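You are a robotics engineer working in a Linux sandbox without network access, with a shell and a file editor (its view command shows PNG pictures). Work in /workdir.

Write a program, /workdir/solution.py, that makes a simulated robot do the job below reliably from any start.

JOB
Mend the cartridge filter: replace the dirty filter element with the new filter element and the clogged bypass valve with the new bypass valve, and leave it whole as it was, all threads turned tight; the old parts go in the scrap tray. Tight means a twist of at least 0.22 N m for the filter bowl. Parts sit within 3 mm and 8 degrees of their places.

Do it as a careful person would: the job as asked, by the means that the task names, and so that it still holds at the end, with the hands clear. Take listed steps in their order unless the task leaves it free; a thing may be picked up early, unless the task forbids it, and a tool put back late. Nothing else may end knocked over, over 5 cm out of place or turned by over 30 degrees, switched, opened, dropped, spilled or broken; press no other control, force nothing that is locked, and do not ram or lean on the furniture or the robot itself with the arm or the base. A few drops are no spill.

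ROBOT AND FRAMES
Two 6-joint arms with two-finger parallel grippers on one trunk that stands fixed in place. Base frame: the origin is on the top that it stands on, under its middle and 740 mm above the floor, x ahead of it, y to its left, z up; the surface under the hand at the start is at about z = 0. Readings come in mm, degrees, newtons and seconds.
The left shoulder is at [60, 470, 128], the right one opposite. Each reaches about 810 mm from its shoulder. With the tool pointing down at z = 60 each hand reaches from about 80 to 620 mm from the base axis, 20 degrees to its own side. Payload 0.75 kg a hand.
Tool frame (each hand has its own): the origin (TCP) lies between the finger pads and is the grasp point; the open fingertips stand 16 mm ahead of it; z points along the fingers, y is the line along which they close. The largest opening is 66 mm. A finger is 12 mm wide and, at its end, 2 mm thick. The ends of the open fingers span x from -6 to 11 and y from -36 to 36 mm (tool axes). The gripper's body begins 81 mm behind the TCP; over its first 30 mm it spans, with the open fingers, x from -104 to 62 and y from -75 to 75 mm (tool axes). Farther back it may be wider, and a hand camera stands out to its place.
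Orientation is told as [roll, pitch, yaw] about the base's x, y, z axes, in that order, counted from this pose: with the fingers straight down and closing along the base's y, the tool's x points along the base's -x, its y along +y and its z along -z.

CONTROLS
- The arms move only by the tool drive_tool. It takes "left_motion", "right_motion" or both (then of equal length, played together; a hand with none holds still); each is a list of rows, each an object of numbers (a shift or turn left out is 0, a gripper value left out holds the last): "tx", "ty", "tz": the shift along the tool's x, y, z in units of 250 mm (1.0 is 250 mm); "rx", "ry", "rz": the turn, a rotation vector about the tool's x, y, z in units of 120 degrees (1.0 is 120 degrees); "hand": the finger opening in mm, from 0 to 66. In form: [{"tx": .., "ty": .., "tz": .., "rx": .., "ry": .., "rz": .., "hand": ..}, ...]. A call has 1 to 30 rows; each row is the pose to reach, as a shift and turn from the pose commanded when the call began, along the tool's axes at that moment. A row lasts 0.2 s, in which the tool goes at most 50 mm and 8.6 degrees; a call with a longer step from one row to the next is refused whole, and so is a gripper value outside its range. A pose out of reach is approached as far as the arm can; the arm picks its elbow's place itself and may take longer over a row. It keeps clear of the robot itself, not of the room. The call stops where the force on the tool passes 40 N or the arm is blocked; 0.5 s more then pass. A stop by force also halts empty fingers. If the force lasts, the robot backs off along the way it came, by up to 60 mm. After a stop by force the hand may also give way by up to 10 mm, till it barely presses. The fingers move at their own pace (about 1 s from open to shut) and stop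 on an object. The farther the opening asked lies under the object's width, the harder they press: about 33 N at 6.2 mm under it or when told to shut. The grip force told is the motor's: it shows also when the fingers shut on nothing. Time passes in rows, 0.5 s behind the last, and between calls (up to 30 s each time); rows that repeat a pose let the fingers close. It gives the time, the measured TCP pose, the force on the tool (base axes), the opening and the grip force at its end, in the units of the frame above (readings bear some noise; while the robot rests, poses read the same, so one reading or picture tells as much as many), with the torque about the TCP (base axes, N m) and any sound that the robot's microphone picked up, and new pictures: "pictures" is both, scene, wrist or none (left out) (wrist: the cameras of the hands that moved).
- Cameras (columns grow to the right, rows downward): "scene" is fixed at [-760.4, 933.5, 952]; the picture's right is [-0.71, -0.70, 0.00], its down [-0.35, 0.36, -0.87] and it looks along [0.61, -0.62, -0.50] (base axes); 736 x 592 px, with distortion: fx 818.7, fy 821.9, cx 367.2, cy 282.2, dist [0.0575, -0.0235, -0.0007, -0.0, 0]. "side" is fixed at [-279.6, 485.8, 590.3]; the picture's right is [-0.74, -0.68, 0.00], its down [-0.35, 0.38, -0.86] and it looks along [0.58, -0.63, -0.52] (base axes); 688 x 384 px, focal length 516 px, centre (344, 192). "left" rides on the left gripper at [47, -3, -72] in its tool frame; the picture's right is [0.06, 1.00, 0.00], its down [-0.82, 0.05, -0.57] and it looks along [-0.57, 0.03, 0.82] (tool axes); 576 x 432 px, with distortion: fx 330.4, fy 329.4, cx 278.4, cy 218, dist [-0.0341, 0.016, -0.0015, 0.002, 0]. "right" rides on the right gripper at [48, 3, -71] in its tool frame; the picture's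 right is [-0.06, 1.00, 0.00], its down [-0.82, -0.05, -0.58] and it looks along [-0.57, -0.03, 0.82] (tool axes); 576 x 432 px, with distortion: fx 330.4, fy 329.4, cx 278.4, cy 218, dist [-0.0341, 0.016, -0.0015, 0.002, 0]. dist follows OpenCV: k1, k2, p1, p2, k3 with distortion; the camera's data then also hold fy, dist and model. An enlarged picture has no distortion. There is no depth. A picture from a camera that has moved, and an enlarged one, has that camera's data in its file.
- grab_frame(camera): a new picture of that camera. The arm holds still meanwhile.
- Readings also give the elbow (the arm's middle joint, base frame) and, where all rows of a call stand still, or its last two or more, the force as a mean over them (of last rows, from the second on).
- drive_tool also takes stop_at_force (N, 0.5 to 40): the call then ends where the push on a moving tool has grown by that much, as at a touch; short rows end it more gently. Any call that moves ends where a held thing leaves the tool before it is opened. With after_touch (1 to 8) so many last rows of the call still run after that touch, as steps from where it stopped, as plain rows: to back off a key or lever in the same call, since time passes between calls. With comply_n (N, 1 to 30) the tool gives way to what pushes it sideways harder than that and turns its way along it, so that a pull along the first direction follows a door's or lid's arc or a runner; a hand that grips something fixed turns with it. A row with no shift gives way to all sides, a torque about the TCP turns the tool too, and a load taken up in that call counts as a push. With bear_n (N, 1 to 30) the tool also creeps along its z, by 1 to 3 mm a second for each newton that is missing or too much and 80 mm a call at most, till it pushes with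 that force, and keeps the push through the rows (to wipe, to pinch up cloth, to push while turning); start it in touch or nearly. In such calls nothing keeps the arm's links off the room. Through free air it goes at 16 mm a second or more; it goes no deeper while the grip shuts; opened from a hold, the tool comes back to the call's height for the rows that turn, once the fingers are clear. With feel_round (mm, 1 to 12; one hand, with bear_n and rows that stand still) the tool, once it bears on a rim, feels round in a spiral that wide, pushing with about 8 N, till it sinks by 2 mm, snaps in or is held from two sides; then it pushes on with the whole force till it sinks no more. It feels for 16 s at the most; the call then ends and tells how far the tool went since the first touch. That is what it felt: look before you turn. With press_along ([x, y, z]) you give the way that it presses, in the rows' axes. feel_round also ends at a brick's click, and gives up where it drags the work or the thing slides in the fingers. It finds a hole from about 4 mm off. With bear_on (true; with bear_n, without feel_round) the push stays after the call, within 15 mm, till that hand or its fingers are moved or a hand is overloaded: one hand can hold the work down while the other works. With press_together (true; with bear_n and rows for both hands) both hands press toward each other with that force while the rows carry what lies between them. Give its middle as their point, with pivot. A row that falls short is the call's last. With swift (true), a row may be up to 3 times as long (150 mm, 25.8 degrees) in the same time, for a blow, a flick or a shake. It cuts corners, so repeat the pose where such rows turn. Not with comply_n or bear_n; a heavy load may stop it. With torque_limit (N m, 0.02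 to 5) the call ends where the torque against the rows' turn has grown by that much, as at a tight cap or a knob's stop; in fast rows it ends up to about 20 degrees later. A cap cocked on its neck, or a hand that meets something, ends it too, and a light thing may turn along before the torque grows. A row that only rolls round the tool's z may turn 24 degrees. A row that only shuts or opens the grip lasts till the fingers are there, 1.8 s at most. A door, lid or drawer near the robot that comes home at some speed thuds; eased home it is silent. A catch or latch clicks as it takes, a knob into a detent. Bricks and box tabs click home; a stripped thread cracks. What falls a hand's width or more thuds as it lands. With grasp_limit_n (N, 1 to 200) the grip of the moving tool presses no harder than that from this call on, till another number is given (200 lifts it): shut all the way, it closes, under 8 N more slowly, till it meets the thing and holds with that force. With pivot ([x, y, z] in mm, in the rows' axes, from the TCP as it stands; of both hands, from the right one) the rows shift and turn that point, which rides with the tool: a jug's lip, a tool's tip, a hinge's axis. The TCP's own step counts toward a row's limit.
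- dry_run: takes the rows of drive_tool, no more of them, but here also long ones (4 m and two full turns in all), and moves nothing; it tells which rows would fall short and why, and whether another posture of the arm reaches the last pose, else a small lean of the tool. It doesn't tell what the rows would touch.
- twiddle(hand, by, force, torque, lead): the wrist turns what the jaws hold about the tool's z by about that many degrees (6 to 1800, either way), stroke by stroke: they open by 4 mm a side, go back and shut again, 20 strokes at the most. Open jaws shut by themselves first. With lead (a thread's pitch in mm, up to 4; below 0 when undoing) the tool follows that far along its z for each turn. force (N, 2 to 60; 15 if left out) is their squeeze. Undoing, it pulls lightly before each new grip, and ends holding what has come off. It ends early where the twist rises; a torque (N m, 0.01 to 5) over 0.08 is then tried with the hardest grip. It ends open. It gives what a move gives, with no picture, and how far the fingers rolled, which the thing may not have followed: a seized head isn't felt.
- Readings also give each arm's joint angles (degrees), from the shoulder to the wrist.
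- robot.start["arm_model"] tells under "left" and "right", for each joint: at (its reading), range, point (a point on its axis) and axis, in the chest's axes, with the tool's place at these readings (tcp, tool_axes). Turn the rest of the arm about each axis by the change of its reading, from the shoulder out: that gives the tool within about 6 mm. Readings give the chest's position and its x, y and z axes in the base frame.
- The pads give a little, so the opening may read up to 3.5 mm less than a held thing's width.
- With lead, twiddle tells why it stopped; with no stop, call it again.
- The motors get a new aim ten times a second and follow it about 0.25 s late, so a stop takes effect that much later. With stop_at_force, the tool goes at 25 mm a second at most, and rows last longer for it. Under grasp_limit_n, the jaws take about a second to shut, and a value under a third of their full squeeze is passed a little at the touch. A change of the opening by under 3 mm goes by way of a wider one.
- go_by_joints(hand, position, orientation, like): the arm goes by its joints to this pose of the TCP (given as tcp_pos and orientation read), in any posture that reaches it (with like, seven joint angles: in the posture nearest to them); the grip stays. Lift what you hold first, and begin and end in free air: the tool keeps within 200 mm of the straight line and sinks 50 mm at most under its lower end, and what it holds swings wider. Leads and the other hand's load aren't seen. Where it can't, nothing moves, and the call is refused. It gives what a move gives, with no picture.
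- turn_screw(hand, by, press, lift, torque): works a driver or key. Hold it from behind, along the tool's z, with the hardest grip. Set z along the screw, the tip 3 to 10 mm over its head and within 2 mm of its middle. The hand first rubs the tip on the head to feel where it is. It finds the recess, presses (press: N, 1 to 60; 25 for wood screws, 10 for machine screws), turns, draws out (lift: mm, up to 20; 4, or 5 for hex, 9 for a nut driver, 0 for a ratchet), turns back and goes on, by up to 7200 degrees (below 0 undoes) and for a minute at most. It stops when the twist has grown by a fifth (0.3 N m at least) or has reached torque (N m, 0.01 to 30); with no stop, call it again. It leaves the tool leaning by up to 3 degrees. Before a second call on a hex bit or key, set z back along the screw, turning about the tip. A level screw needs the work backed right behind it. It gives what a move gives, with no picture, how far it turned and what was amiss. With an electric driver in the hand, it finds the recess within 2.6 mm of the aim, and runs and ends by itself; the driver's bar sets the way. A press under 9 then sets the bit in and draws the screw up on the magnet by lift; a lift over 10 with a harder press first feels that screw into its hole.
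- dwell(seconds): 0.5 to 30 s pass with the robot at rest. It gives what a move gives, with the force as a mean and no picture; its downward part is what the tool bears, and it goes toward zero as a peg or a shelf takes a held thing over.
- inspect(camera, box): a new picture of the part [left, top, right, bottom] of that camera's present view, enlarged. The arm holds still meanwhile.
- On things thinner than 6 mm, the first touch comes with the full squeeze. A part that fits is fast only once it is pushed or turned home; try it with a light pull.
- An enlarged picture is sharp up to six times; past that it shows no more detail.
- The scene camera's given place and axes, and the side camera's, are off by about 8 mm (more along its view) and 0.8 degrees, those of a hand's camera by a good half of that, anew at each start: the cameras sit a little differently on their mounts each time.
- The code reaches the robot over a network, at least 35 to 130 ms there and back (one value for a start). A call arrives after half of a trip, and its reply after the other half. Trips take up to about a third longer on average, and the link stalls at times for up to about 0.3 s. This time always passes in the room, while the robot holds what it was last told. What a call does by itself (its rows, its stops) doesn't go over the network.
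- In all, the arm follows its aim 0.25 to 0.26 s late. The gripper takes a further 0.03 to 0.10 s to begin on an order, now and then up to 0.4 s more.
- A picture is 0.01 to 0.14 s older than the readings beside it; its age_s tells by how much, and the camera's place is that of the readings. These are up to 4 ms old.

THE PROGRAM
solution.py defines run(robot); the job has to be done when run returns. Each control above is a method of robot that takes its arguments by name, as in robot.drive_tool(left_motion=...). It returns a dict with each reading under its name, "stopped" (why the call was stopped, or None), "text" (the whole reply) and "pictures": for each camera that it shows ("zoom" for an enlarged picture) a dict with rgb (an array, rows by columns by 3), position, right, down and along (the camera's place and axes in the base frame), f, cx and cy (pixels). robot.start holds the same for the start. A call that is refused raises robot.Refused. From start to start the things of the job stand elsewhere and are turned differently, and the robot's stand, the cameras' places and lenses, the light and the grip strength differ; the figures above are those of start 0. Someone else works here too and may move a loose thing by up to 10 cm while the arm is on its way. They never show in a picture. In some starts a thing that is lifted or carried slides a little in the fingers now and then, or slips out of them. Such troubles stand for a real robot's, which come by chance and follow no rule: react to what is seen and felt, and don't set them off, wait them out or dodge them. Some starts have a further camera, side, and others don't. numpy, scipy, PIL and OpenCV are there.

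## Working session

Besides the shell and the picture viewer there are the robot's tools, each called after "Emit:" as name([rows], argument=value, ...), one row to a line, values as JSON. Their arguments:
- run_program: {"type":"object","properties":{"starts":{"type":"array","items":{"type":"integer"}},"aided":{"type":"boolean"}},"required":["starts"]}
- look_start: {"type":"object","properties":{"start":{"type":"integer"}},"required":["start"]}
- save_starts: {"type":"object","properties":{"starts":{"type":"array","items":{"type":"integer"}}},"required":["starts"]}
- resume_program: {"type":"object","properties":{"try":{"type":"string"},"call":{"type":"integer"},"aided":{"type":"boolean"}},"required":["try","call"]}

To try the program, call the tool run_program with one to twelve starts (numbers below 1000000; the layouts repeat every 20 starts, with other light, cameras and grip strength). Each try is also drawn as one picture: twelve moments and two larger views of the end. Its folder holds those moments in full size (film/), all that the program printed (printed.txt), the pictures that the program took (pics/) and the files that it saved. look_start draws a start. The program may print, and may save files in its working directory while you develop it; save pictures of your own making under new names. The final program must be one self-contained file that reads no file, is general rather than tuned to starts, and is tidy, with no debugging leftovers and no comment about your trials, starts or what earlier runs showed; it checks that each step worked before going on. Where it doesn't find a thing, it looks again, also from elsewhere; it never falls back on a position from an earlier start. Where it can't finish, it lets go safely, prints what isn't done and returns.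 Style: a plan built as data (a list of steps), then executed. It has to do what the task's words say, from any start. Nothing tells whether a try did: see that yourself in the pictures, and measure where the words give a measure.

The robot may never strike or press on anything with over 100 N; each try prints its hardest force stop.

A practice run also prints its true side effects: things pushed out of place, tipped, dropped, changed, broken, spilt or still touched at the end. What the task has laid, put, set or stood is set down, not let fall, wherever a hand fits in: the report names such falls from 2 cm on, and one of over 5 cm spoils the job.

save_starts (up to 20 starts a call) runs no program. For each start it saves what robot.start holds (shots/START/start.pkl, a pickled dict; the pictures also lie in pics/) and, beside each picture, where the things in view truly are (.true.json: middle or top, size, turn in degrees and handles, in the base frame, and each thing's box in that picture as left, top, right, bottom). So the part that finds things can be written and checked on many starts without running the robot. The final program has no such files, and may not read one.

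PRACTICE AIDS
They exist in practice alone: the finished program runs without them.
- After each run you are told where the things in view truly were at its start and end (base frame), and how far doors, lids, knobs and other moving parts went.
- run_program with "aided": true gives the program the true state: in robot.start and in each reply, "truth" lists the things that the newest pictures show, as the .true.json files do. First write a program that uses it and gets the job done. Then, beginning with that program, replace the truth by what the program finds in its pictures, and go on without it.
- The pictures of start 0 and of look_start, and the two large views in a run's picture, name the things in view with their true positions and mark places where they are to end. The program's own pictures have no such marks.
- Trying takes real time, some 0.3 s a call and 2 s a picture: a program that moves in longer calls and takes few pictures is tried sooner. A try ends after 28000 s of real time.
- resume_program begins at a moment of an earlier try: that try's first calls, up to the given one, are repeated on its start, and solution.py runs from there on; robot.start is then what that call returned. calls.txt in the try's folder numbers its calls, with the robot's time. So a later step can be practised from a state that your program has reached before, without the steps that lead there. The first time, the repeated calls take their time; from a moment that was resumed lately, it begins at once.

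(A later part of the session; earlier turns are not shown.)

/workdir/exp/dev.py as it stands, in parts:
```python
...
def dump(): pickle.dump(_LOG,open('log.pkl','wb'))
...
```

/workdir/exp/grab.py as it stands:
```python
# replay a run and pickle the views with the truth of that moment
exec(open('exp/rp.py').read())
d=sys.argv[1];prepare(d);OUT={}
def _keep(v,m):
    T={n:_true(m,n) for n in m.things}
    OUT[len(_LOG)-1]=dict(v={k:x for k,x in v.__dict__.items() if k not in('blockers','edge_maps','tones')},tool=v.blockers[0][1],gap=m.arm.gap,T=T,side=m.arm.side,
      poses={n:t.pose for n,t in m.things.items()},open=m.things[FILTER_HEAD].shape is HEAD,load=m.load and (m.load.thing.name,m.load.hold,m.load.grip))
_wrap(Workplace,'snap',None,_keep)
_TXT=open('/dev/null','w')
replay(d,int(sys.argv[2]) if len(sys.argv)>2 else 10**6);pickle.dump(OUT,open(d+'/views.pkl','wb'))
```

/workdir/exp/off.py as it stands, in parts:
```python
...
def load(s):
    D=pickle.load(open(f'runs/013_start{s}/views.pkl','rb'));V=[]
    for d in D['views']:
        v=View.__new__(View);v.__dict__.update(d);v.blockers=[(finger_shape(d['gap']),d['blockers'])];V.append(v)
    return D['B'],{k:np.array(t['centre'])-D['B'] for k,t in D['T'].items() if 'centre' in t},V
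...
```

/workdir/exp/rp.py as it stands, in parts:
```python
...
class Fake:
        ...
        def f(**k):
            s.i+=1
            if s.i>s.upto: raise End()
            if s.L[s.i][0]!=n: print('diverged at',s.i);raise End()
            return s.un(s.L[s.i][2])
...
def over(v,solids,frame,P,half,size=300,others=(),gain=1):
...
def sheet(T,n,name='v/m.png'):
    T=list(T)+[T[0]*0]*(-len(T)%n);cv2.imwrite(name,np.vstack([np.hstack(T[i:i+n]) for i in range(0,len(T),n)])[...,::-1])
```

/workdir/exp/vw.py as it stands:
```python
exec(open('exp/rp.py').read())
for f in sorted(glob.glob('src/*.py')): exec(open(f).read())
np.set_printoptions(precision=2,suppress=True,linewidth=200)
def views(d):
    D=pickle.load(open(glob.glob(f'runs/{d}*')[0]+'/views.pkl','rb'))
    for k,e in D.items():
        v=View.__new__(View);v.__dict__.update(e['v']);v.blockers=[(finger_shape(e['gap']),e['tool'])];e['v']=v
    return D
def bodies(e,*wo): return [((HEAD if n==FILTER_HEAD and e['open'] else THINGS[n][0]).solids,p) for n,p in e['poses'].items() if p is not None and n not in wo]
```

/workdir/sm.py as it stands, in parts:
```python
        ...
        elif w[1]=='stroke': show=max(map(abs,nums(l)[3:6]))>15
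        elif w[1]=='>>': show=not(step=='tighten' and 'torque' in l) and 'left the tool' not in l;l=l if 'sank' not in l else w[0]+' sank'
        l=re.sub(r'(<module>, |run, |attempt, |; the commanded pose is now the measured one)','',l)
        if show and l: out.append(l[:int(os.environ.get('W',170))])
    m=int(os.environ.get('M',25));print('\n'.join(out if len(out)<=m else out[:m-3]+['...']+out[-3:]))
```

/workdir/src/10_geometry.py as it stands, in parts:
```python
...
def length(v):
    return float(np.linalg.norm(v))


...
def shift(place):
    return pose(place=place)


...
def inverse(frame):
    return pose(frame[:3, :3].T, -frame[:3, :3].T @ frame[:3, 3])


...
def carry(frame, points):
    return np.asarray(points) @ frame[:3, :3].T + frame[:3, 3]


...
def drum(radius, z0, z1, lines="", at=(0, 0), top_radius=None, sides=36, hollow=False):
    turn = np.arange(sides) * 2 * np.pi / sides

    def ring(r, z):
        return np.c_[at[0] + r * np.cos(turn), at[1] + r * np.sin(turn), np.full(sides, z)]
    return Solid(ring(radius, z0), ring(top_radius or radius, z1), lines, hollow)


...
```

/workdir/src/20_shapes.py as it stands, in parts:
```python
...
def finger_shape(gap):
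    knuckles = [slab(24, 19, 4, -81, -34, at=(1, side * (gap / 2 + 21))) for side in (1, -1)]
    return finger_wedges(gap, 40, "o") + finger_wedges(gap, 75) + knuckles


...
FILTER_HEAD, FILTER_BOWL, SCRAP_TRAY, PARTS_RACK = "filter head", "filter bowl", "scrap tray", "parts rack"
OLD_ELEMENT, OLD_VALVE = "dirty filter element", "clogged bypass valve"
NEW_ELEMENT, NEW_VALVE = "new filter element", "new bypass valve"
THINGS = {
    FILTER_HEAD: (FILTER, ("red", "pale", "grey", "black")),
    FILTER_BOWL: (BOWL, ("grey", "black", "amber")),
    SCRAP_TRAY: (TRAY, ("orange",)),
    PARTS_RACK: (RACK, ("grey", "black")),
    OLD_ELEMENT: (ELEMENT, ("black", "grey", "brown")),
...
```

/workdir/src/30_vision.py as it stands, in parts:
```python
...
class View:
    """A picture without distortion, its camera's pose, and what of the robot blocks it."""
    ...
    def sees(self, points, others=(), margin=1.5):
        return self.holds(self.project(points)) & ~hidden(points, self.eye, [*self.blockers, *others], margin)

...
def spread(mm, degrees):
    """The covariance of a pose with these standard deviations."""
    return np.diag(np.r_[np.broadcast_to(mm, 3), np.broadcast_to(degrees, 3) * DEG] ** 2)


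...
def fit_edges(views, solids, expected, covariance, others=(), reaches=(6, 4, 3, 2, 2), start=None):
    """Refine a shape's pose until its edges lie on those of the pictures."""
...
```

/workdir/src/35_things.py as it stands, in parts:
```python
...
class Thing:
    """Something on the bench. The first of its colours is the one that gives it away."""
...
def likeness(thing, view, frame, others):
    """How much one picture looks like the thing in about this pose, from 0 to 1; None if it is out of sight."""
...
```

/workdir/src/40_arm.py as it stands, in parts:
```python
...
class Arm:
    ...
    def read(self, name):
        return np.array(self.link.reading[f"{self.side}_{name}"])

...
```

Emit:
run_program(starts=[102,103,105,106,107,108,109,113], aided=true)

```text
start 102: the program ran to its end; ended at 981 s after 435 calls; force stops 0; side effects: none; picture: runs/020_start102/film.png
truly, at the start (base frame, mm): new filter element middle [404.0, -71.0, 31.0], turned 166.0 degrees; new bypass valve middle [162.0, -249.0, 15.0], turned -158.0 degrees; filter bowl middle [315.0, -62.0, 78.0], turned -90.0 degrees; scrap tray top [325.0, 82.0, 4.0], turned -90.0 degrees; tall wing nut middle [254.0, 215.0, 62.0], turned -90.0 degrees; scrap tray middle [325.0, 82.0, 15.0], turned -90.0 degrees; long-shafted drive gear middle [322.0, -371.0, 39.0], turned -90.0 degrees; pushrod middle [326.0, 210.0, 39.0], turned -90.0 degrees; bronze bush middle [258.0, -371.0, 15.0], turned -90.0 degrees; pushrod middle [326.0, 250.0, 39.0], turned -90.0 degrees; black idler gear middle [322.0, -443.0, 31.0], turned -90.0 degrees; oil filler cap middle [254.0, 271.0, 30.0], turned -90.0 degrees; gear housing middle [440.0, -402.0, 9.0], turned -90.0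 degrees; pushrod middle [326.0, 290.0, 39.0], turned -90.0 degrees; tall wing nut middle [254.0, 325.0, 62.0], turned -90.0 degrees; bronze bush middle [258.0, -443.0, 15.0], turned -90.0 degrees
truly, at the end (base frame, mm): new filter element middle [315.0, -62.0, 57.0], turned -143.0 degrees; new bypass valve middle [315.0, -62.0, 92.0], turned -162.0 degrees; filter bowl middle [315.0, -62.0, 78.0], turned 48.0 degrees; dirty filter element middle [368.0, 82.0, 35.0], turned -82.0 degrees; clogged bypass valve middle [279.0, 91.0, 19.0], turned -97.0 degrees; scrap tray top [325.0, 82.0, 4.0], turned -90.0 degrees; black idler gear middle [322.0, -443.0, 31.0], turned -90.0 degrees; tall wing nut middle [254.0, 325.0, 62.0], turned -90.0 degrees; long-shafted drive gear middle [322.0, -371.0, 39.0], turned -90.0 degrees; bronze bush middle [258.0, -443.0, 15.0], turned -90.0 degrees; pushrod middle [326.0, 330.0, 39.0], turned -90.0 degrees; bronze bush middle [258.0, -371.0, 15.0], turned -90.0 degrees; blue breather middle [403.0, 494.0, 16.0], turned -90.0 degrees; gear housing middle [440.0, -402.0, 9.0], turned -90.0 degrees; pushrod middle [326.0, 290.0, 39.0], turned -90.0 degrees; pump cover middle [440.0, -548.0, 6.0], turned -90.0 degrees

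start 103: the program ran to its end; ended at 893 s after 402 calls; force stops 0; side effects: none; picture: runs/020_start103/film.png
truly, at the start (base frame, mm): new filter element middle [235.0, -144.0, 31.0], turned -97.0 degrees; new bypass valve middle [343.0, -141.0, 15.0], turned 53.0 degrees; filter bowl middle [315.0, 88.0, 78.0], turned -90.0 degrees; scrap tray top [325.0, 232.0, 4.0], turned -90.0 degrees; tall wing nut middle [254.0, 365.0, 62.0], turned -90.0 degrees; scrap tray middle [325.0, 232.0, 15.0], turned -90.0 degrees; pushrod middle [326.0, 360.0, 39.0], turned -90.0 degrees; long-shafted drive gear middle [322.0, -221.0, 39.0], turned -90.0 degrees; bronze bush middle [258.0, -221.0, 15.0], turned -90.0 degrees; pushrod middle [326.0, 400.0, 39.0], turned -90.0 degrees; black idler gear middle [322.0, -293.0, 31.0], turned -90.0 degrees; oil filler cap middle [254.0, 421.0, 30.0], turned -90.0 degrees; bronze bush middle [258.0, -293.0, 15.0], turned -90.0 degrees; pushrod middle [326.0, 440.0, 39.0], turned -90.0 degrees; tall wing nut middle [254.0, 475.0, 62.0], turned -90.0 degrees; cartridge filter leaflet middle [594.0, 115.0, 133.0], turned -80.0 degrees
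truly, at the end (base frame, mm): new filter element middle [315.0, 88.0, 57.0], turned 24.0 degrees; new bypass valve middle [315.0, 88.0, 92.0], turned 162.0 degrees; filter bowl middle [315.0, 87.0, 78.0], turned 34.0 degrees; dirty filter element middle [290.0, 233.0, 35.0], turned -81.0 degrees; clogged bypass valve middle [377.0, 243.0, 19.0], turned -165.0 degrees; scrap tray top [325.0, 232.0, 4.0], turned -90.0 degrees; tall wing nut middle [254.0, 475.0, 62.0], turned -90.0 degrees; tall wing nut middle [254.0, 365.0, 62.0], turned -90.0 degrees; oil filler cap middle [254.0, 421.0, 30.0], turned -90.0 degrees; pushrod middle [326.0, 440.0, 39.0], turned -90.0 degrees; pushrod middle [326.0, 400.0, 39.0], turned -90.0 degrees; pushrod middle [326.0, 480.0, 39.0], turned -90.0 degrees; pushrod middle [326.0, 360.0, 39.0], turned -90.0 degrees; cover screw middle [320.0, -610.0, 24.0], turned -90.0 degrees; dowel pin middle [260.0, -610.0, 25.0], turned -90.0 degrees; black idler gear middle [322.0, -293.0, 31.0], turned -90.0 degrees

start 105: the program ran to its end; ended at 926 s after 425 calls; force stops 0; side effects: none; picture: runs/020_start105/film.png
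truly, at the start (base frame, mm): new filter element middle [388.0, -285.0, 26.0], turned 22.0 degrees; new bypass valve middle [208.0, -75.0, 15.0], turned -32.0 degrees; filter bowl middle [315.0, -62.0, 78.0], turned -90.0 degrees; scrap tray top [325.0, 83.0, 4.0], turned -90.0 degrees; tall wing nut middle [254.0, 326.0, 62.0], turned -90.0 degrees; pushrod middle [326.0, 331.0, 39.0], turned -90.0 degrees; blue breather middle [403.0, 495.0, 16.0], turned -90.0 degrees; pushrod middle [326.0, 291.0, 39.0], turned -90.0 degrees; long-shafted drive gear middle [322.0, -371.0, 39.0], turned -90.0 degrees; bronze bush middle [258.0, -371.0, 15.0], turned -90.0 degrees; pushrod guide middle [455.0, 495.0, 5.0], turned -90.0 degrees; oil filler cap middle [254.0, 271.0, 30.0], turned -90.0 degrees; pushrod middle [326.0, 251.0, 39.0], turned -90.0 degrees; clear rocker cover middle [450.0, 318.0, 43.0], turned -90.0 degrees; tall wing nut middle [254.0, 216.0, 62.0], turned -90.0 degrees; pushrod guide middle [499.0, 495.0, 5.0], turned -90.0 degrees
truly, at the end (base frame, mm): new filter element middle [315.0, -62.0, 57.0], turned 15.0 degrees; new bypass valve middle [316.0, -62.0, 92.0], turned 41.0 degrees; filter bowl middle [315.0, -62.0, 78.0], turned 57.0 degrees; dirty filter element middle [289.0, 79.0, 35.0], turned -96.0 degrees; clogged bypass valve middle [374.0, 92.0, 19.0], turned -89.0 degrees; scrap tray top [325.0, 83.0, 4.0], turned -90.0 degrees; tall wing nut middle [254.0, 326.0, 62.0], turned -90.0 degrees; bronze bush middle [258.0, -443.0, 15.0], turned -90.0 degrees; black idler gear middle [322.0, -443.0, 31.0], turned -90.0 degrees; bronze bush middle [258.0, -371.0, 15.0], turned -90.0 degrees; long-shafted drive gear middle [322.0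, -371.0, 39.0], turned -90.0 degrees; pushrod middle [326.0, 331.0, 39.0], turned -90.0 degrees; pushrod middle [326.0, 291.0, 39.0], turned -90.0 degrees; blue breather middle [403.0, 495.0, 16.0], turned -90.0 degrees; oil filler cap middle [254.0, 271.0, 30.0], turned -90.0 degrees; tall wing nut middle [254.0, 216.0, 62.0], turned -90.0 degrees

start 106: the program ran to its end; ended at 877 s after 391 calls; force stops 0; side effects: none; picture: runs/020_start106/film.png
truly, at the start (base frame, mm): new filter element middle [405.0, -47.0, 31.0], turned -68.0 degrees; new bypass valve middle [182.0, -70.0, 15.0], turned -134.0 degrees; filter bowl middle [315.0, -62.0, 78.0], turned -90.0 degrees; scrap tray top [325.0, 82.0, 4.0], turned -90.0 degrees; tall wing nut middle [254.0, 215.0, 62.0], turned -90.0 degrees; scrap tray middle [325.0, 82.0, 15.0], turned -90.0 degrees; pushrod middle [326.0, 210.0, 39.0], turned -90.0 degrees; pushrod middle [326.0, 250.0, 39.0], turned -90.0 degrees; long-shafted drive gear middle [322.0, -371.0, 39.0], turned -90.0 degrees; oil filler cap middle [254.0, 271.0, 30.0], turned -90.0 degrees; bronze bush middle [258.0, -371.0, 15.0], turned -90.0 degrees; tall wing nut middle [254.0, 325.0, 62.0], turned -90.0 degrees; pushrod middle [326.0, 290.0, 39.0], turned -90.0 degrees; pushrod middle [326.0, 330.0, 39.0], turned -90.0 degrees; black idler gear middle [322.0, -443.0, 31.0], turned -90.0 degrees; bronze bush middle [258.0, -443.0, 15.0], turned -90.0 degrees
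truly, at the end (base frame, mm): new filter element middle [315.0, -62.0, 57.0], turned -52.0 degrees; new bypass valve middle [315.0, -62.0, 92.0], turned -155.0 degrees; filter bowl middle [315.0, -62.0, 78.0], turned 117.0 degrees; dirty filter element middle [368.0, 84.0, 35.0], turned -86.0 degrees; clogged bypass valve middle [278.0, 93.0, 19.0], turned -98.0 degrees; scrap tray top [325.0, 82.0, 4.0], turned -90.0 degrees; tall wing nut middle [254.0, 325.0, 62.0], turned -90.0 degrees; bronze bush middle [258.0, -443.0, 15.0], turned -90.0 degrees; black idler gear middle [322.0, -443.0, 31.0], turned -90.0 degrees; long-shafted drive gear middle [322.0, -371.0, 39.0], turned -90.0 degrees; bronze bush middle [258.0, -371.0, 15.0], turned -90.0 degrees; pushrod middle [326.0, 330.0, 39.0], turned -90.0 degrees; pushrod middle [326.0, 290.0, 39.0], turned -90.0 degrees; oil filler cap middle [254.0, 271.0, 30.0], turned -90.0 degrees; tall wing nut middle [254.0, 215.0, 62.0], turned -90.0 degrees; blue breather middle [403.0, 494.0, 16.0], turned -90.0 degrees

start 107: the program ran to its end; ended at 899 s after 420 calls; force stops 0; side effects: none; picture: runs/020_start107/film.png
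truly, at the start (base frame, mm): new filter element middle [253.0, -192.0, 31.0], turned -157.0 degrees; new bypass valve middle [209.0, 13.0, 15.0], turned -53.0 degrees; filter bowl middle [315.0, 38.0, 78.0], turned -90.0 degrees; scrap tray top [325.0, 183.0, 4.0], turned -90.0 degrees; tall wing nut middle [254.0, 316.0, 62.0], turned -90.0 degrees; long-shafted drive gear middle [322.0, -271.0, 39.0], turned -90.0 degrees; scrap tray middle [325.0, 183.0, 15.0], turned -90.0 degrees; pushrod middle [326.0, 311.0, 39.0], turned -90.0 degrees; bronze bush middle [258.0, -271.0, 15.0], turned -90.0 degrees; pushrod middle [326.0, 351.0, 39.0], turned -90.0 degrees; black idler gear middle [322.0, -343.0, 31.0], turned -90.0 degrees; oil filler cap middle [254.0, 371.0, 30.0], turned -90.0 degrees; pushrod middle [326.0, 391.0, 39.0], turned -90.0 degrees; gear housing middle [440.0, -302.0, 9.0], turned -90.0 degrees; tall wing nut middle [254.0, 426.0, 62.0], turned -90.0 degrees; bronze bush middle [258.0, -343.0, 15.0], turned -90.0 degrees
truly, at the end (base frame, mm): new filter element middle [315.0, 37.0, 57.0], turned -65.0 degrees; new bypass valve middle [315.0, 37.0, 92.0], turned -105.0 degrees; filter bowl middle [315.0, 38.0, 78.0], turned 32.0 degrees; dirty filter element middle [368.0, 185.0, 35.0], turned -67.0 degrees; clogged bypass valve middle [303.0, 155.0, 19.0], turned -120.0 degrees; scrap tray top [325.0, 183.0, 4.0], turned -90.0 degrees; tall wing nut middle [254.0, 426.0, 62.0], turned -90.0 degrees; tall wing nut middle [254.0, 316.0, 62.0], turned -90.0 degrees; pushrod middle [326.0, 431.0, 39.0], turned -90.0 degrees; pushrod middle [326.0, 391.0, 39.0], turned -90.0 degrees; oil filler cap middle [254.0, 371.0, 30.0], turned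 -90.0 degrees; pushrod middle [326.0, 351.0, 39.0], turned -90.0 degrees; pushrod middle [326.0, 311.0, 39.0], turned -90.0 degrees; bronze bush middle [258.0, -343.0, 15.0], turned -90.0 degrees; black idler gear middle [322.0, -343.0, 31.0], turned -90.0 degrees; clear rocker cover middle [450.0, 418.0, 43.0], turned -90.0 degrees

start 108: the program ran to its end; ended at 978 s after 438 calls; force stops 0; side effects: none; picture: runs/020_start108/film.png
truly, at the start (base frame, mm): new filter element middle [230.0, -79.0, 31.0], turned 77.0 degrees; new bypass valve middle [376.0, 4.0, 15.0], turned 118.0 degrees; filter bowl middle [265.0, 138.0, 78.0], turned -90.0 degrees; scrap tray top [275.0, 282.0, 4.0], turned -90.0 degrees; pushrod middle [276.0, 410.0, 39.0], turned -90.0 degrees; tall wing nut middle [204.0, 415.0, 62.0], turned -90.0 degrees; long-shafted drive gear middle [272.0, -171.0, 39.0], turned -90.0 degrees; scrap tray middle [275.0, 282.0, 15.0], turned -90.0 degrees; pushrod middle [276.0, 450.0, 39.0], turned -90.0 degrees; bronze bush middle [208.0, -171.0, 15.0], turned -90.0 degrees; cartridge filter leaflet middle [554.0, 180.0, 133.0], turned -88.0 degrees; pushrod middle [276.0, 490.0, 39.0], turned -90.0 degrees; clear rocker cover middle [400.0, 517.0, 43.0], turned -90.0 degrees; black idler gear middle [272.0, -243.0, 31.0], turned -90.0 degrees; oil filler cap middle [204.0, 471.0, 30.0], turned -90.0 degrees; gear housing middle [390.0, -202.0, 9.0], turned -90.0 degrees
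truly, at the end (base frame, mm): new filter element middle [265.0, 138.0, 57.0], turned 127.0 degrees; new bypass valve middle [265.0, 138.0, 92.0], turned 159.0 degrees; filter bowl middle [265.0, 137.0, 78.0], turned 49.0 degrees; dirty filter element middle [235.0, 282.0, 35.0], turned -67.0 degrees; clogged bypass valve middle [325.0, 292.0, 19.0], turned -121.0 degrees; scrap tray top [275.0, 282.0, 4.0], turned -90.0 degrees; tall wing nut middle [204.0, 415.0, 62.0], turned -90.0 degrees; tall wing nut middle [204.0, 525.0, 62.0], turned -90.0 degrees; pushrod middle [276.0, 410.0, 39.0], turned -90.0 degrees; pushrod middle [276.0, 450.0, 39.0], turned -90.0 degrees; pushrod middle [276.0, 490.0, 39.0], turned -90.0 degrees; oil filler cap middle [204.0, 471.0, 30.0], turned -90.0 degrees; cover screw middle [270.0, -560.0, 24.0], turned -90.0 degrees; pushrod middle [276.0, 530.0, 39.0], turned -90.0 degrees; dowel pin middle [210.0, -560.0, 25.0], turned -90.0 degrees; cover screw middle [270.0, -598.0, 24.0], turned -90.0 degrees

start 109: the program ran to its end; ended at 933 s after 424 calls; force stops 0; side effects: none; picture: runs/020_start109/film.png
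truly, at the start (base frame, mm): new filter element middle [181.0, -136.0, 31.0], turned -108.0 degrees; new bypass valve middle [412.0, -87.0, 15.0], turned 3.0 degrees; filter bowl middle [315.0, 38.0, 78.0], turned -90.0 degrees; scrap tray top [325.0, 183.0, 4.0], turned -90.0 degrees; tall wing nut middle [254.0, 316.0, 62.0], turned -90.0 degrees; scrap tray middle [325.0, 183.0, 15.0], turned -90.0 degrees; pushrod middle [326.0, 311.0, 39.0], turned -90.0 degrees; pushrod middle [326.0, 351.0, 39.0], turned -90.0 degrees; long-shafted drive gear middle [322.0, -271.0, 39.0], turned -90.0 degrees; bronze bush middle [258.0, -271.0, 15.0], turned -90.0 degrees; oil filler cap middle [254.0, 371.0, 30.0], turned -90.0 degrees; pushrod middle [326.0, 391.0, 39.0], turned -90.0 degrees; tall wing nut middle [254.0, 426.0, 62.0], turned -90.0 degrees; cartridge filter leaflet middle [567.0, 67.0, 133.0], turned -97.0 degrees; pushrod middle [326.0, 431.0, 39.0], turned -90.0 degrees; black idler gear middle [322.0, -343.0, 31.0], turned -90.0 degrees
truly, at the end (base frame, mm): new filter element middle [315.0, 38.0, 57.0], turned -127.0 degrees; new bypass valve middle [316.0, 38.0, 92.0], turned 51.0 degrees; filter bowl middle [315.0, 38.0, 78.0], turned 81.0 degrees; dirty filter element middle [290.0, 181.0, 35.0], turned -60.0 degrees; clogged bypass valve middle [376.0, 193.0, 19.0], turned 8.0 degrees; scrap tray top [325.0, 183.0, 4.0], turned -90.0 degrees; tall wing nut middle [254.0, 426.0, 62.0], turned -90.0 degrees; tall wing nut middle [254.0, 316.0, 62.0], turned -90.0 degrees; pushrod middle [326.0, 431.0, 39.0], turned -90.0 degrees; oil filler cap middle [254.0, 371.0, 30.0], turned -90.0 degrees; pushrod middle [326.0, 391.0, 39.0], turned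 -90.0 degrees; pushrod middle [326.0, 351.0, 39.0], turned -90.0 degrees; black idler gear middle [322.0, -343.0, 31.0], turned -90.0 degrees; bronze bush middle [258.0, -343.0, 15.0], turned -90.0 degrees; pushrod middle [326.0, 311.0, 39.0], turned -90.0 degrees; long-shafted drive gear middle [322.0, -271.0, 39.0], turned -90.0 degrees

start 113: the program ran to its end; ended at 867 s after 412 calls; force stops 0; side effects: none; picture: runs/020_start113/film.png
truly, at the start (base frame, mm): new filter element middle [240.0, -71.0, 47.0], turned -100.0 degrees; new bypass valve middle [202.0, -155.0, 15.0], turned -119.0 degrees; filter bowl middle [265.0, 38.0, 78.0], turned -90.0 degrees; scrap tray top [275.0, 183.0, 4.0], turned -90.0 degrees; tall wing nut middle [204.0, 316.0, 62.0], turned -90.0 degrees; scrap tray middle [275.0, 183.0, 15.0], turned -90.0 degrees; pushrod middle [276.0, 311.0, 39.0], turned -90.0 degrees; pushrod middle [276.0, 351.0, 39.0], turned -90.0 degrees; long-shafted drive gear middle [272.0, -271.0, 39.0], turned -90.0 degrees; bronze bush middle [208.0, -271.0, 15.0], turned -90.0 degrees; pushrod middle [276.0, 391.0, 39.0], turned -90.0 degrees; tall wing nut middle [204.0, 426.0, 62.0], turned -90.0 degrees; pushrod middle [276.0, 431.0, 39.0], turned -90.0 degrees; black idler gear middle [272.0, -343.0, 31.0], turned -90.0 degrees; clear rocker cover middle [400.0, 418.0, 43.0], turned -90.0 degrees; gear housing middle [390.0, -302.0, 9.0], turned -90.0 degrees
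truly, at the end (base frame, mm): new filter element middle [265.0, 38.0, 57.0], turned -105.0 degrees; new bypass valve middle [265.0, 37.0, 92.0], turned -130.0 degrees; filter bowl middle [265.0, 38.0, 78.0], turned 74.0 degrees; dirty filter element middle [236.0, 183.0, 35.0], turned -88.0 degrees; clogged bypass valve middle [323.0, 191.0, 19.0], turned -122.0 degrees; scrap tray top [275.0, 183.0, 4.0], turned -90.0 degrees; tall wing nut middle [204.0, 426.0, 62.0], turned -90.0 degrees; pushrod middle [276.0, 431.0, 39.0], turned -90.0 degrees; pushrod middle [276.0, 391.0, 39.0], turned -90.0 degrees; tall wing nut middle [204.0, 316.0, 62.0], turned -90.0 degrees; pushrod middle [276.0, 351.0, 39.0], turned -90.0 degrees; oil filler cap middle [204.0, 371.0, 30.0], turned -90.0 degrees; black idler gear middle [272.0, -343.0, 31.0], turned -90.0 degrees; pushrod middle [276.0, 311.0, 39.0], turned -90.0 degrees; bronze bush middle [208.0, -343.0, 15.0], turned -90.0 degrees; clear rocker cover middle [400.0, 418.0, 43.0], turned -90.0 degrees
```

```bash
cd /workdir; sed -i "s/show=not(step=='tighten' and 'torque' in l)/show=not(step=='tighten' and 'torque' in l) and 'left the tool' not in l;l=l if 'sank' not in l else w[0]+' sank'/; s/if show and l: out/l=re.sub(r'(<module>, |run, |attempt, |; the commanded pose is now the measured one)','',l)\n        if show and l: out/" sm.py; M=14 W=150 python3 sm.py 8
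```

```text
== runs/020_start103
[239] search new element [0.71 [-172 89 33] 88, 0.69 [0 -0 58] 1]
[243] leg new valve right 30 [27.2 -223.6 31.8] z[5 -28.2] -> [-4.6 -2.7 108.8] z[24.8 14.3] Seat 77
[274] search bowl [0.69 [-179 95 52] 0, 0.16 [-421 -10 40] 93]
[378] let_go [-0.6 0 131.8] z[-0.3 0.2] [-2.7 1.6 0.5] Mz 0.44 34.0
[393] search clogged valve [0.41 [9 86 15] 61, 0.24 [110 126 16] 78]
[401] STEP stand_clear () t 887.8 real 957
== runs/020_start106
[131] let_go [-172.7 -198.7 107.1] z[-0.1 0.8] [-1.5 -3.3 20.3] Mz -0.13 34.0
[232] >> drive_tool None [the right tool went since the first touch: [-0.4, 0.8, -0.5]]
[367] let_go [-0 -0.1 133.4] z[0 0] [0.8 -0.3 -0.3] Mz 0.45 34.0
[390] STEP stand_clear () t 869.2 real 964
== runs/020_start105
[61] examine new element right True [0.76] best 0.76 [72.7 -224.5 26.6] tilt 92 ERR [-0.3 -1.5 0.6] truetilt 90
[61] leg new element right 45 [67.7 -211.6 34.3] z[14 -36.2] -> [120.5 -74.1 45.1] z[20.3 35.1] Surface 0
[152] >> drive_tool stopped in row 7 (right hand): the force on the tool changed by as much as was asked; the commanded pose now lies on the rows line
[260] >> drive_tool None [the right tool went since the first touch: [-0.2, -0.7, -0.1]]
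[400] let_go [-0.9 -0.2 133.2] z[0.1 -0.2] [-0.8 -5 -0.2] Mz 0.66 33.9
[415] search clogged valve [0.64 [58 155 19] 2, 0.28 [-5 96 22] 84]
[423] STEP stand_clear () t 917.8 real 1023
== runs/020_start107
[180] search clogged valve [0.19 [94 114 23] 64, 0.18 [-47 189 15] 61]
[180] examine clogged valve left False [0.0] best 0.19 [60.5 155 18.9] tilt 0 ERR [72.5 38 -0.1] truetilt 0
[182] search clogged valve [0.65 [-15 114 16] 60, 0.64 [-45 -211 12] 63]
[186] search clogged valve [0.92 [-12 118 19] 3, 0.80 [-42 -136 50] 104]
[284] search bowl [0.71 [-182 133 51] 0, 0.08 [-459 -28 40] 93]
[395] let_go [0.1 -0.1 132.3] z[-0.1 -0.1] [1 -1.6 -0.7] Mz 0.46 33.9
[418] STEP stand_clear () t 890.7 real 998
== runs/020_start113
[388] let_go [0.2 -0.2 132.3] z[0.1 -0.2] [0.3 -3.8 1.7] Mz 0.48 34.0
[411] STEP stand_clear () t 861.3 real 1030
== runs/020_start109
[184] search clogged valve [0.21 [-20 98 28] 60, 0.19 [92 147 20] 64]
[184] examine clogged valve left True [0.64] best 0.64 [61.2 156.7 18.9] tilt 0 ERR [0.2 1.7 -0.1] truetilt 0
[241] >> drive_tool None [the right tool went since the first touch: [-0.3, 0.6, -1.1]]
[397] let_go [0.1 -0.6 132 ] z[0.2 -0.2] [-2.7 3.8 -0.1] Mz 0.45 34.0
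[422] STEP stand_clear () t 924.5 real 1030
== runs/020_start102
[6] search head [0.70 [258 -79 65] 5, 0.42 [484 -252 64] 3]
[66] search new valve [0.73 [-155 -187 15] 5, 0.73 [-155 -188 15] 5]
[161] search clogged valve [0.63 [0 -0 92] 2, 0.28 [18 205 15] 61]
[161] examine clogged valve right True [0.64] best 0.64 [0.4 0.2 91.9] tilt 0 ERR [0.4 0.2 -0.1] truetilt 0
[239] hold [-1.1 0.1 -9.8 0.1 -0.1 0 ] [0.3 -0.6 111.5] tilt 0 ERR [-0.7 0.4 1.5] truetilt 1 was [-0.1 1.4 11.3] truetilt 1
[302] TROUBLE the fingers missed the bowl [bring, pick, pinch]
[309] search bowl [0.68 [147 -175 52] 1, 0.47 [5 -341 34] 93]
[409] let_go [-1.2 -0.5 133.1] z[0.1 0.1] [-0.9 -1.6 0 ] Mz 0.45 33.8
[420] examine scrap tray right True [0.82] best 0.82 [12.5 144.2 14.7] tilt 0 ERR [2.5 0.2 -0.3] truetilt 0
[434] STEP stand_clear () t 974.5 real 1109
== runs/020_start108
[61] search new valve [0.68 [111 -133 15] 1, 0.67 [111 -133 16] 2]
[132] hold [-1.4 0.5 -0.4 -0.2 0.2 -0 ] [-200.8 27.9 94.8] tilt 0 ERR [0.2 0.9 8.8] truetilt 1 was [-0.5 -0.3 9.3] truetilt 1
[134] TROUBLE something is in the way under the bowl [bring, set_down]
[139] hold [-1.3 -0.2 -3.8 0 -1 0 ] [-201.1 25.1 94.7] tilt 2 ERR [0.9 2.1 3.7] truetilt 1 was [-0 0 7.6] truetilt 1
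[170] hold [1 0.5 0.2 -0.2 -4.6 -0 ] [60.9 153.7 64.3] tilt 5 ERR [-0.1 0.7 0.3] truetilt 0 was [-0.7 0.5 0.1] truetilt 0
[172] let_go [59 151.2 37.1] z[0.4 4.6] [-4.1 2.1 21.8] Mz 0.09 20.5
[297] TROUBLE stopped in row 7 (left hand): the held thing left the tool [bring, insert, hover, travel, go]
[301] search bowl [0.59 [-237 28 52] 0, 0.05 [-508 49 36] 93]
[305] search bowl [0.63 [-238 28 51] 2, 0.10 [-285 -130 36] 92]
[305] examine bowl left True [0.64] best 0.64 [-236.6 27.9 52 ] tilt 0 ERR [0.4 -0.1 -0 ] truetilt 0
[305] examine bowl left True [0.64] best 0.64 [-236.6 27.9 52 ] tilt 0 ERR [0.4 -0.1 -0 ] truetilt 0
...
[414] let_go [-0.8 1 133.1] z[-0.2 0.1] [-1 0.6 -0.6] Mz 0.43 34.0
[425] search scrap tray [0.82 [12 144 14] 1, 0.17 [-526 -99 15] 2]
[437] STEP stand_clear () t 972.4 real 1065
```

```bash
cd /workdir && cat src/*.py > good_v2.py; export OMP_NUM_THREADS=1; ls -d runs/020_* | xargs -P2 -n1 python3 exp/grab.py; df -h . | tail -1; du -sh runs
```

```text
/dev/vda        252G  3.9G   78G   5% /
2.3G	runs
```

```bash
cd /workdir && cat > exp/cases.py <<'EOF'
# collect close views of upright things at their true places, and of held things
exec(open('exp/vw.py').read())
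C=[];H=[]
for d in sorted(glob.glob('runs/0[12]*/views.pkl')):
    if '013' in d: continue
    d=d.split('/')[1];R=pickle.load(open(f'runs/{d}/views.pkl','rb'))
    for k,e in views(d).items():
        v=e['v']
        if e['load'] and e['T'][e['load'][0]]: H.append((d,k,R[k]))
        for n in (FILTER_BOWL,OLD_VALVE,NEW_VALVE,OLD_ELEMENT,NEW_ELEMENT):
            if not e['T'][n] or e['poses'][n] is None or e['load'] or e['T'][n][1]>1: continue
            c=e['T'][n][0];sh=THINGS[n][0];l=carry(inverse(e['tool']),c)-(47,0,-72)
            top=c+sh.middle+Z*2
            if length(v.eye-c)<1.3*(130+2*sh.radius) and abs(l[0]/l[2]+.35)<.16 and abs(l[1]/l[2])<.56 and v.sees(top[None],bodies(e,n),0)[0]: C.append((d,k,n,R[k]))
pickle.dump((C,H),open('st/cases.pkl','wb'));print(len(C),len(H))
EOF
cat >> exp/vw.py <<'EOF'
def mkv(e):
    v=View.__new__(View);v.__dict__.update(e['v']);v.blockers=[(finger_shape(e['gap']),e['tool'])];return v
EOF
cat > exp/lk.py <<'EOF'
exec(open('exp/vw.py').read())
C,H=pickle.load(open('st/cases.pkl','rb'));T=[]
for name in (FILTER_BOWL,OLD_VALVE,NEW_VALVE,OLD_ELEMENT,NEW_ELEMENT):
    th=Thing(name,*THINGS[name]);R=[]
    for d,k,n,e in C:
        if n!=name: continue
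        v=mkv(e);o=bodies(e,n);f=shift(e['T'][n][0]-th.shape.middle);fit=fit_edges([v],th.shape.solids,f,spread((1,1,.3),.1),o,(4,3,2))
        s=likeness(th,v,fit.pose,o)
        if s is not None: R.append((s,fit.matched,e,fit.pose))
    R.sort(key=lambda r:r[0]);print(name,len(R),np.percentile([r[0] for r in R],[0,5,25,50]),np.percentile([r[1] for r in R],[0,5,25,50]),np.array([r[:2] for r in R[:4]]).ravel())
    if len(sys.argv)>1 and name in(FILTER_BOWL,OLD_VALVE,NEW_VALVE): T+=[over(mkv(e),th.shape.solids,f,carry(f,th.shape.middle),th.shape.radius*1.2,300,bodies(e,name),1.6) for _,_,e,f in R[:4]]
if T: sheet(T,4)
EOF
export OMP_NUM_THREADS=1; python3 exp/cases.py; rm -f v/*; python3 exp/lk.py 1
```

```text
Traceback (most recent call last):
  File "/workdir/exp/cases.py", line 7, in <module>
    for k,e in views(d).items():
               ~~~~~^^^
  File "<string>", line 6, in views
AttributeError: 'list' object has no attribute 'items'
Traceback (most recent call last):
  File "/workdir/exp/lk.py", line 2, in <module>
    C,H=pickle.load(open('st/cases.pkl','rb'));T=[]
                    ~~~~^^^^^^^^^^^^^^^^^^^^^
FileNotFoundError: [Errno 2] No such file or directory: 'st/cases.pkl'
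```

View /workdir/v/m.png

```text
The path /workdir/v/m.png does not exist. Please provide a valid path.
```

```bash
cd /workdir && sed -i "s/if '013' in d: continue/if d<'runs\/016': continue/" exp/cases.py; export OMP_NUM_THREADS=1; python3 exp/cases.py; rm -f v/*; python3 exp/lk.py 1
```

```text
481 86
filter bowl 177 [0.47 0.73 0.83 0.88] [0.71 0.76 0.84 0.87] [0.47 0.8  0.56 0.78 0.58 0.92 0.65 0.74]
clogged bypass valve 74 [0.34 0.56 0.82 0.9 ] [0.76 0.78 0.85 0.89] [0.34 0.79 0.36 0.8  0.53 0.8  0.55 0.82]
new bypass valve 74 [0.65 0.73 0.81 0.86] [0.67 0.76 0.82 0.88] [0.65 0.67 0.69 0.7  0.7  0.74 0.73 0.77]
dirty filter element 76 [0.74 0.82 0.92 0.95] [0.78 0.84 0.93 0.95] [0.74 1.   0.74 1.   0.8  0.8  0.81 0.85]
new filter element 80 [0.49 0.74 0.86 0.91] [0.73 0.8  0.86 0.91] [0.49 0.83 0.7  0.89 0.71 0.86 0.72 0.73]
```

View /workdir/v/m.png

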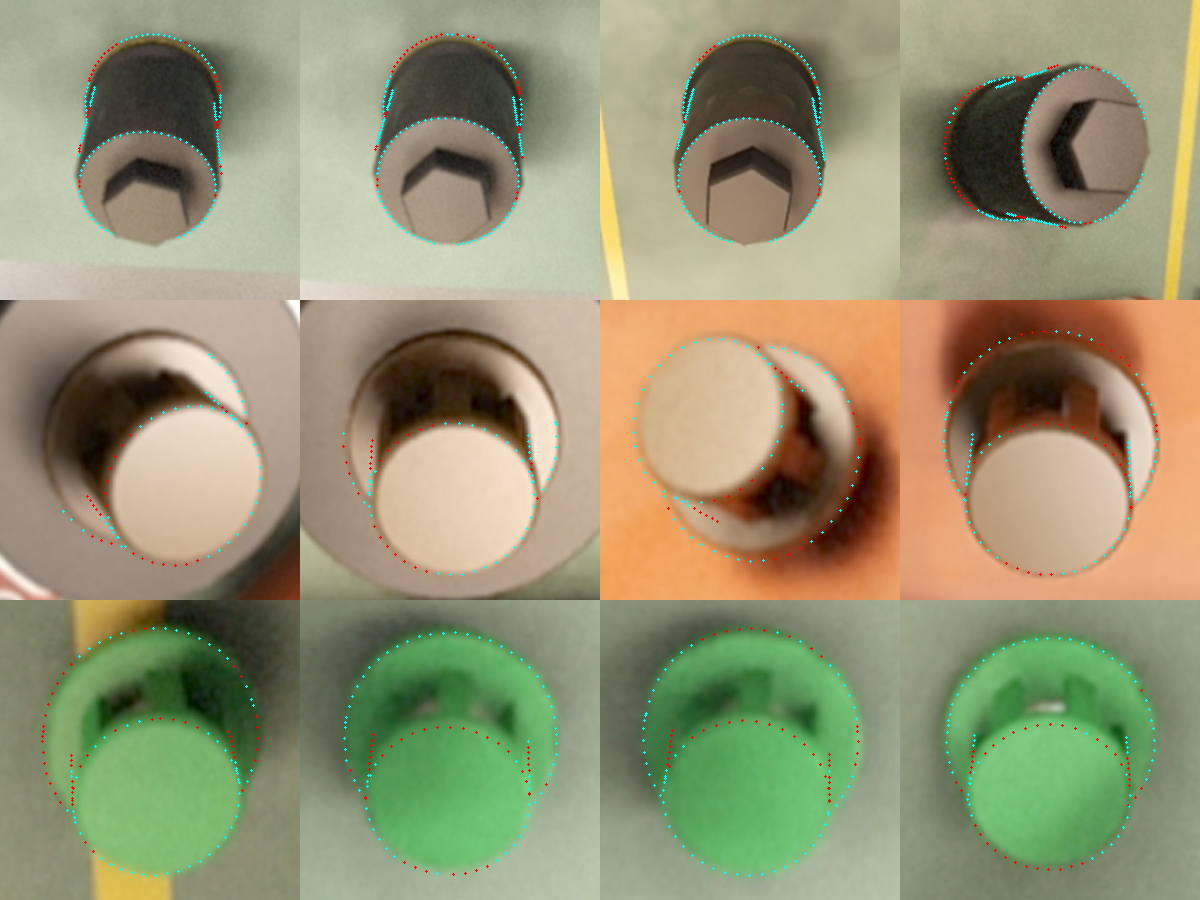

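```bash
cd /workdir && cat > /tmp/a.py <<'EOF'
exec(open('exp/vw.py').read())
C,H=pickle.load(open('st/cases.pkl','rb'));n=FILTER_BOWL
B=[(mkv(e),e,shift(e['T'][n][0]-52*Z)) for d,k,nn,e in C if nn==n];B=[b for b in B if b[2][2,3]<1][::2]+[b for b in B if abs(b[2][2,3]-26)<.1][::4];print(len(B))
def mk(r,z0,z1,rb,zc,rt,zt,l='ob'): return [drum(r,z0,z1,l),drum(rb,z1,zc,"s"),drum(rb,zc,zt,"t",top_radius=rt),drum(19.5,zt,104,sides=12)]
def ev(p):
    S=mk(*p);F=[fit_edges([v],S,f,spread((1,1,.2),.1),bodies(e,n),(3,2)) for v,e,f in B];return np.mean([f.matched for f in F])
p=[38,0,10,34.3,80,31.2,87];best=ev(p);print(best)
for it in range(3):
    for i,s in enumerate([.5,1,1.5,.4,2,.4,.6]):
        for sg in(1,-1):
            while True:
                q=list(p);q[i]+=sg*s;x=ev(q)
                if x>best+.0005: best,p=x,q
                else: break
    print(np.array(p),best)
print(ev(p+['o']),ev(p+['b']))
T=[];S=mk(*p)
for d,k,e in H:
    if e['load'][0]==n and '108' in d and len(T)<3: v=mkv(e);f=e['tool']@e['load'][1];f=shift(e['T'][n][0]-carry(f,52*Z))@f;T.append(over(v,S,f,carry(f,82*Z),55,400,gain=1.8));print(k)
sheet(T,3)
EOF
export OMP_NUM_THREADS=1; rm -f v/*; python3 /tmp/a.py
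```

```text
48
0.8533699341332305
[38.  -1.  14.5 34.3 80.  31.2 87. ] 0.8755861786312646
[38.  -1.  14.5 34.3 80.  31.2 87. ] 0.8755861786312646
[38.  -1.  14.5 34.3 80.  31.2 87. ] 0.8755861786312646
0.8755861786312646 0.840190415139127
130
132
137
```

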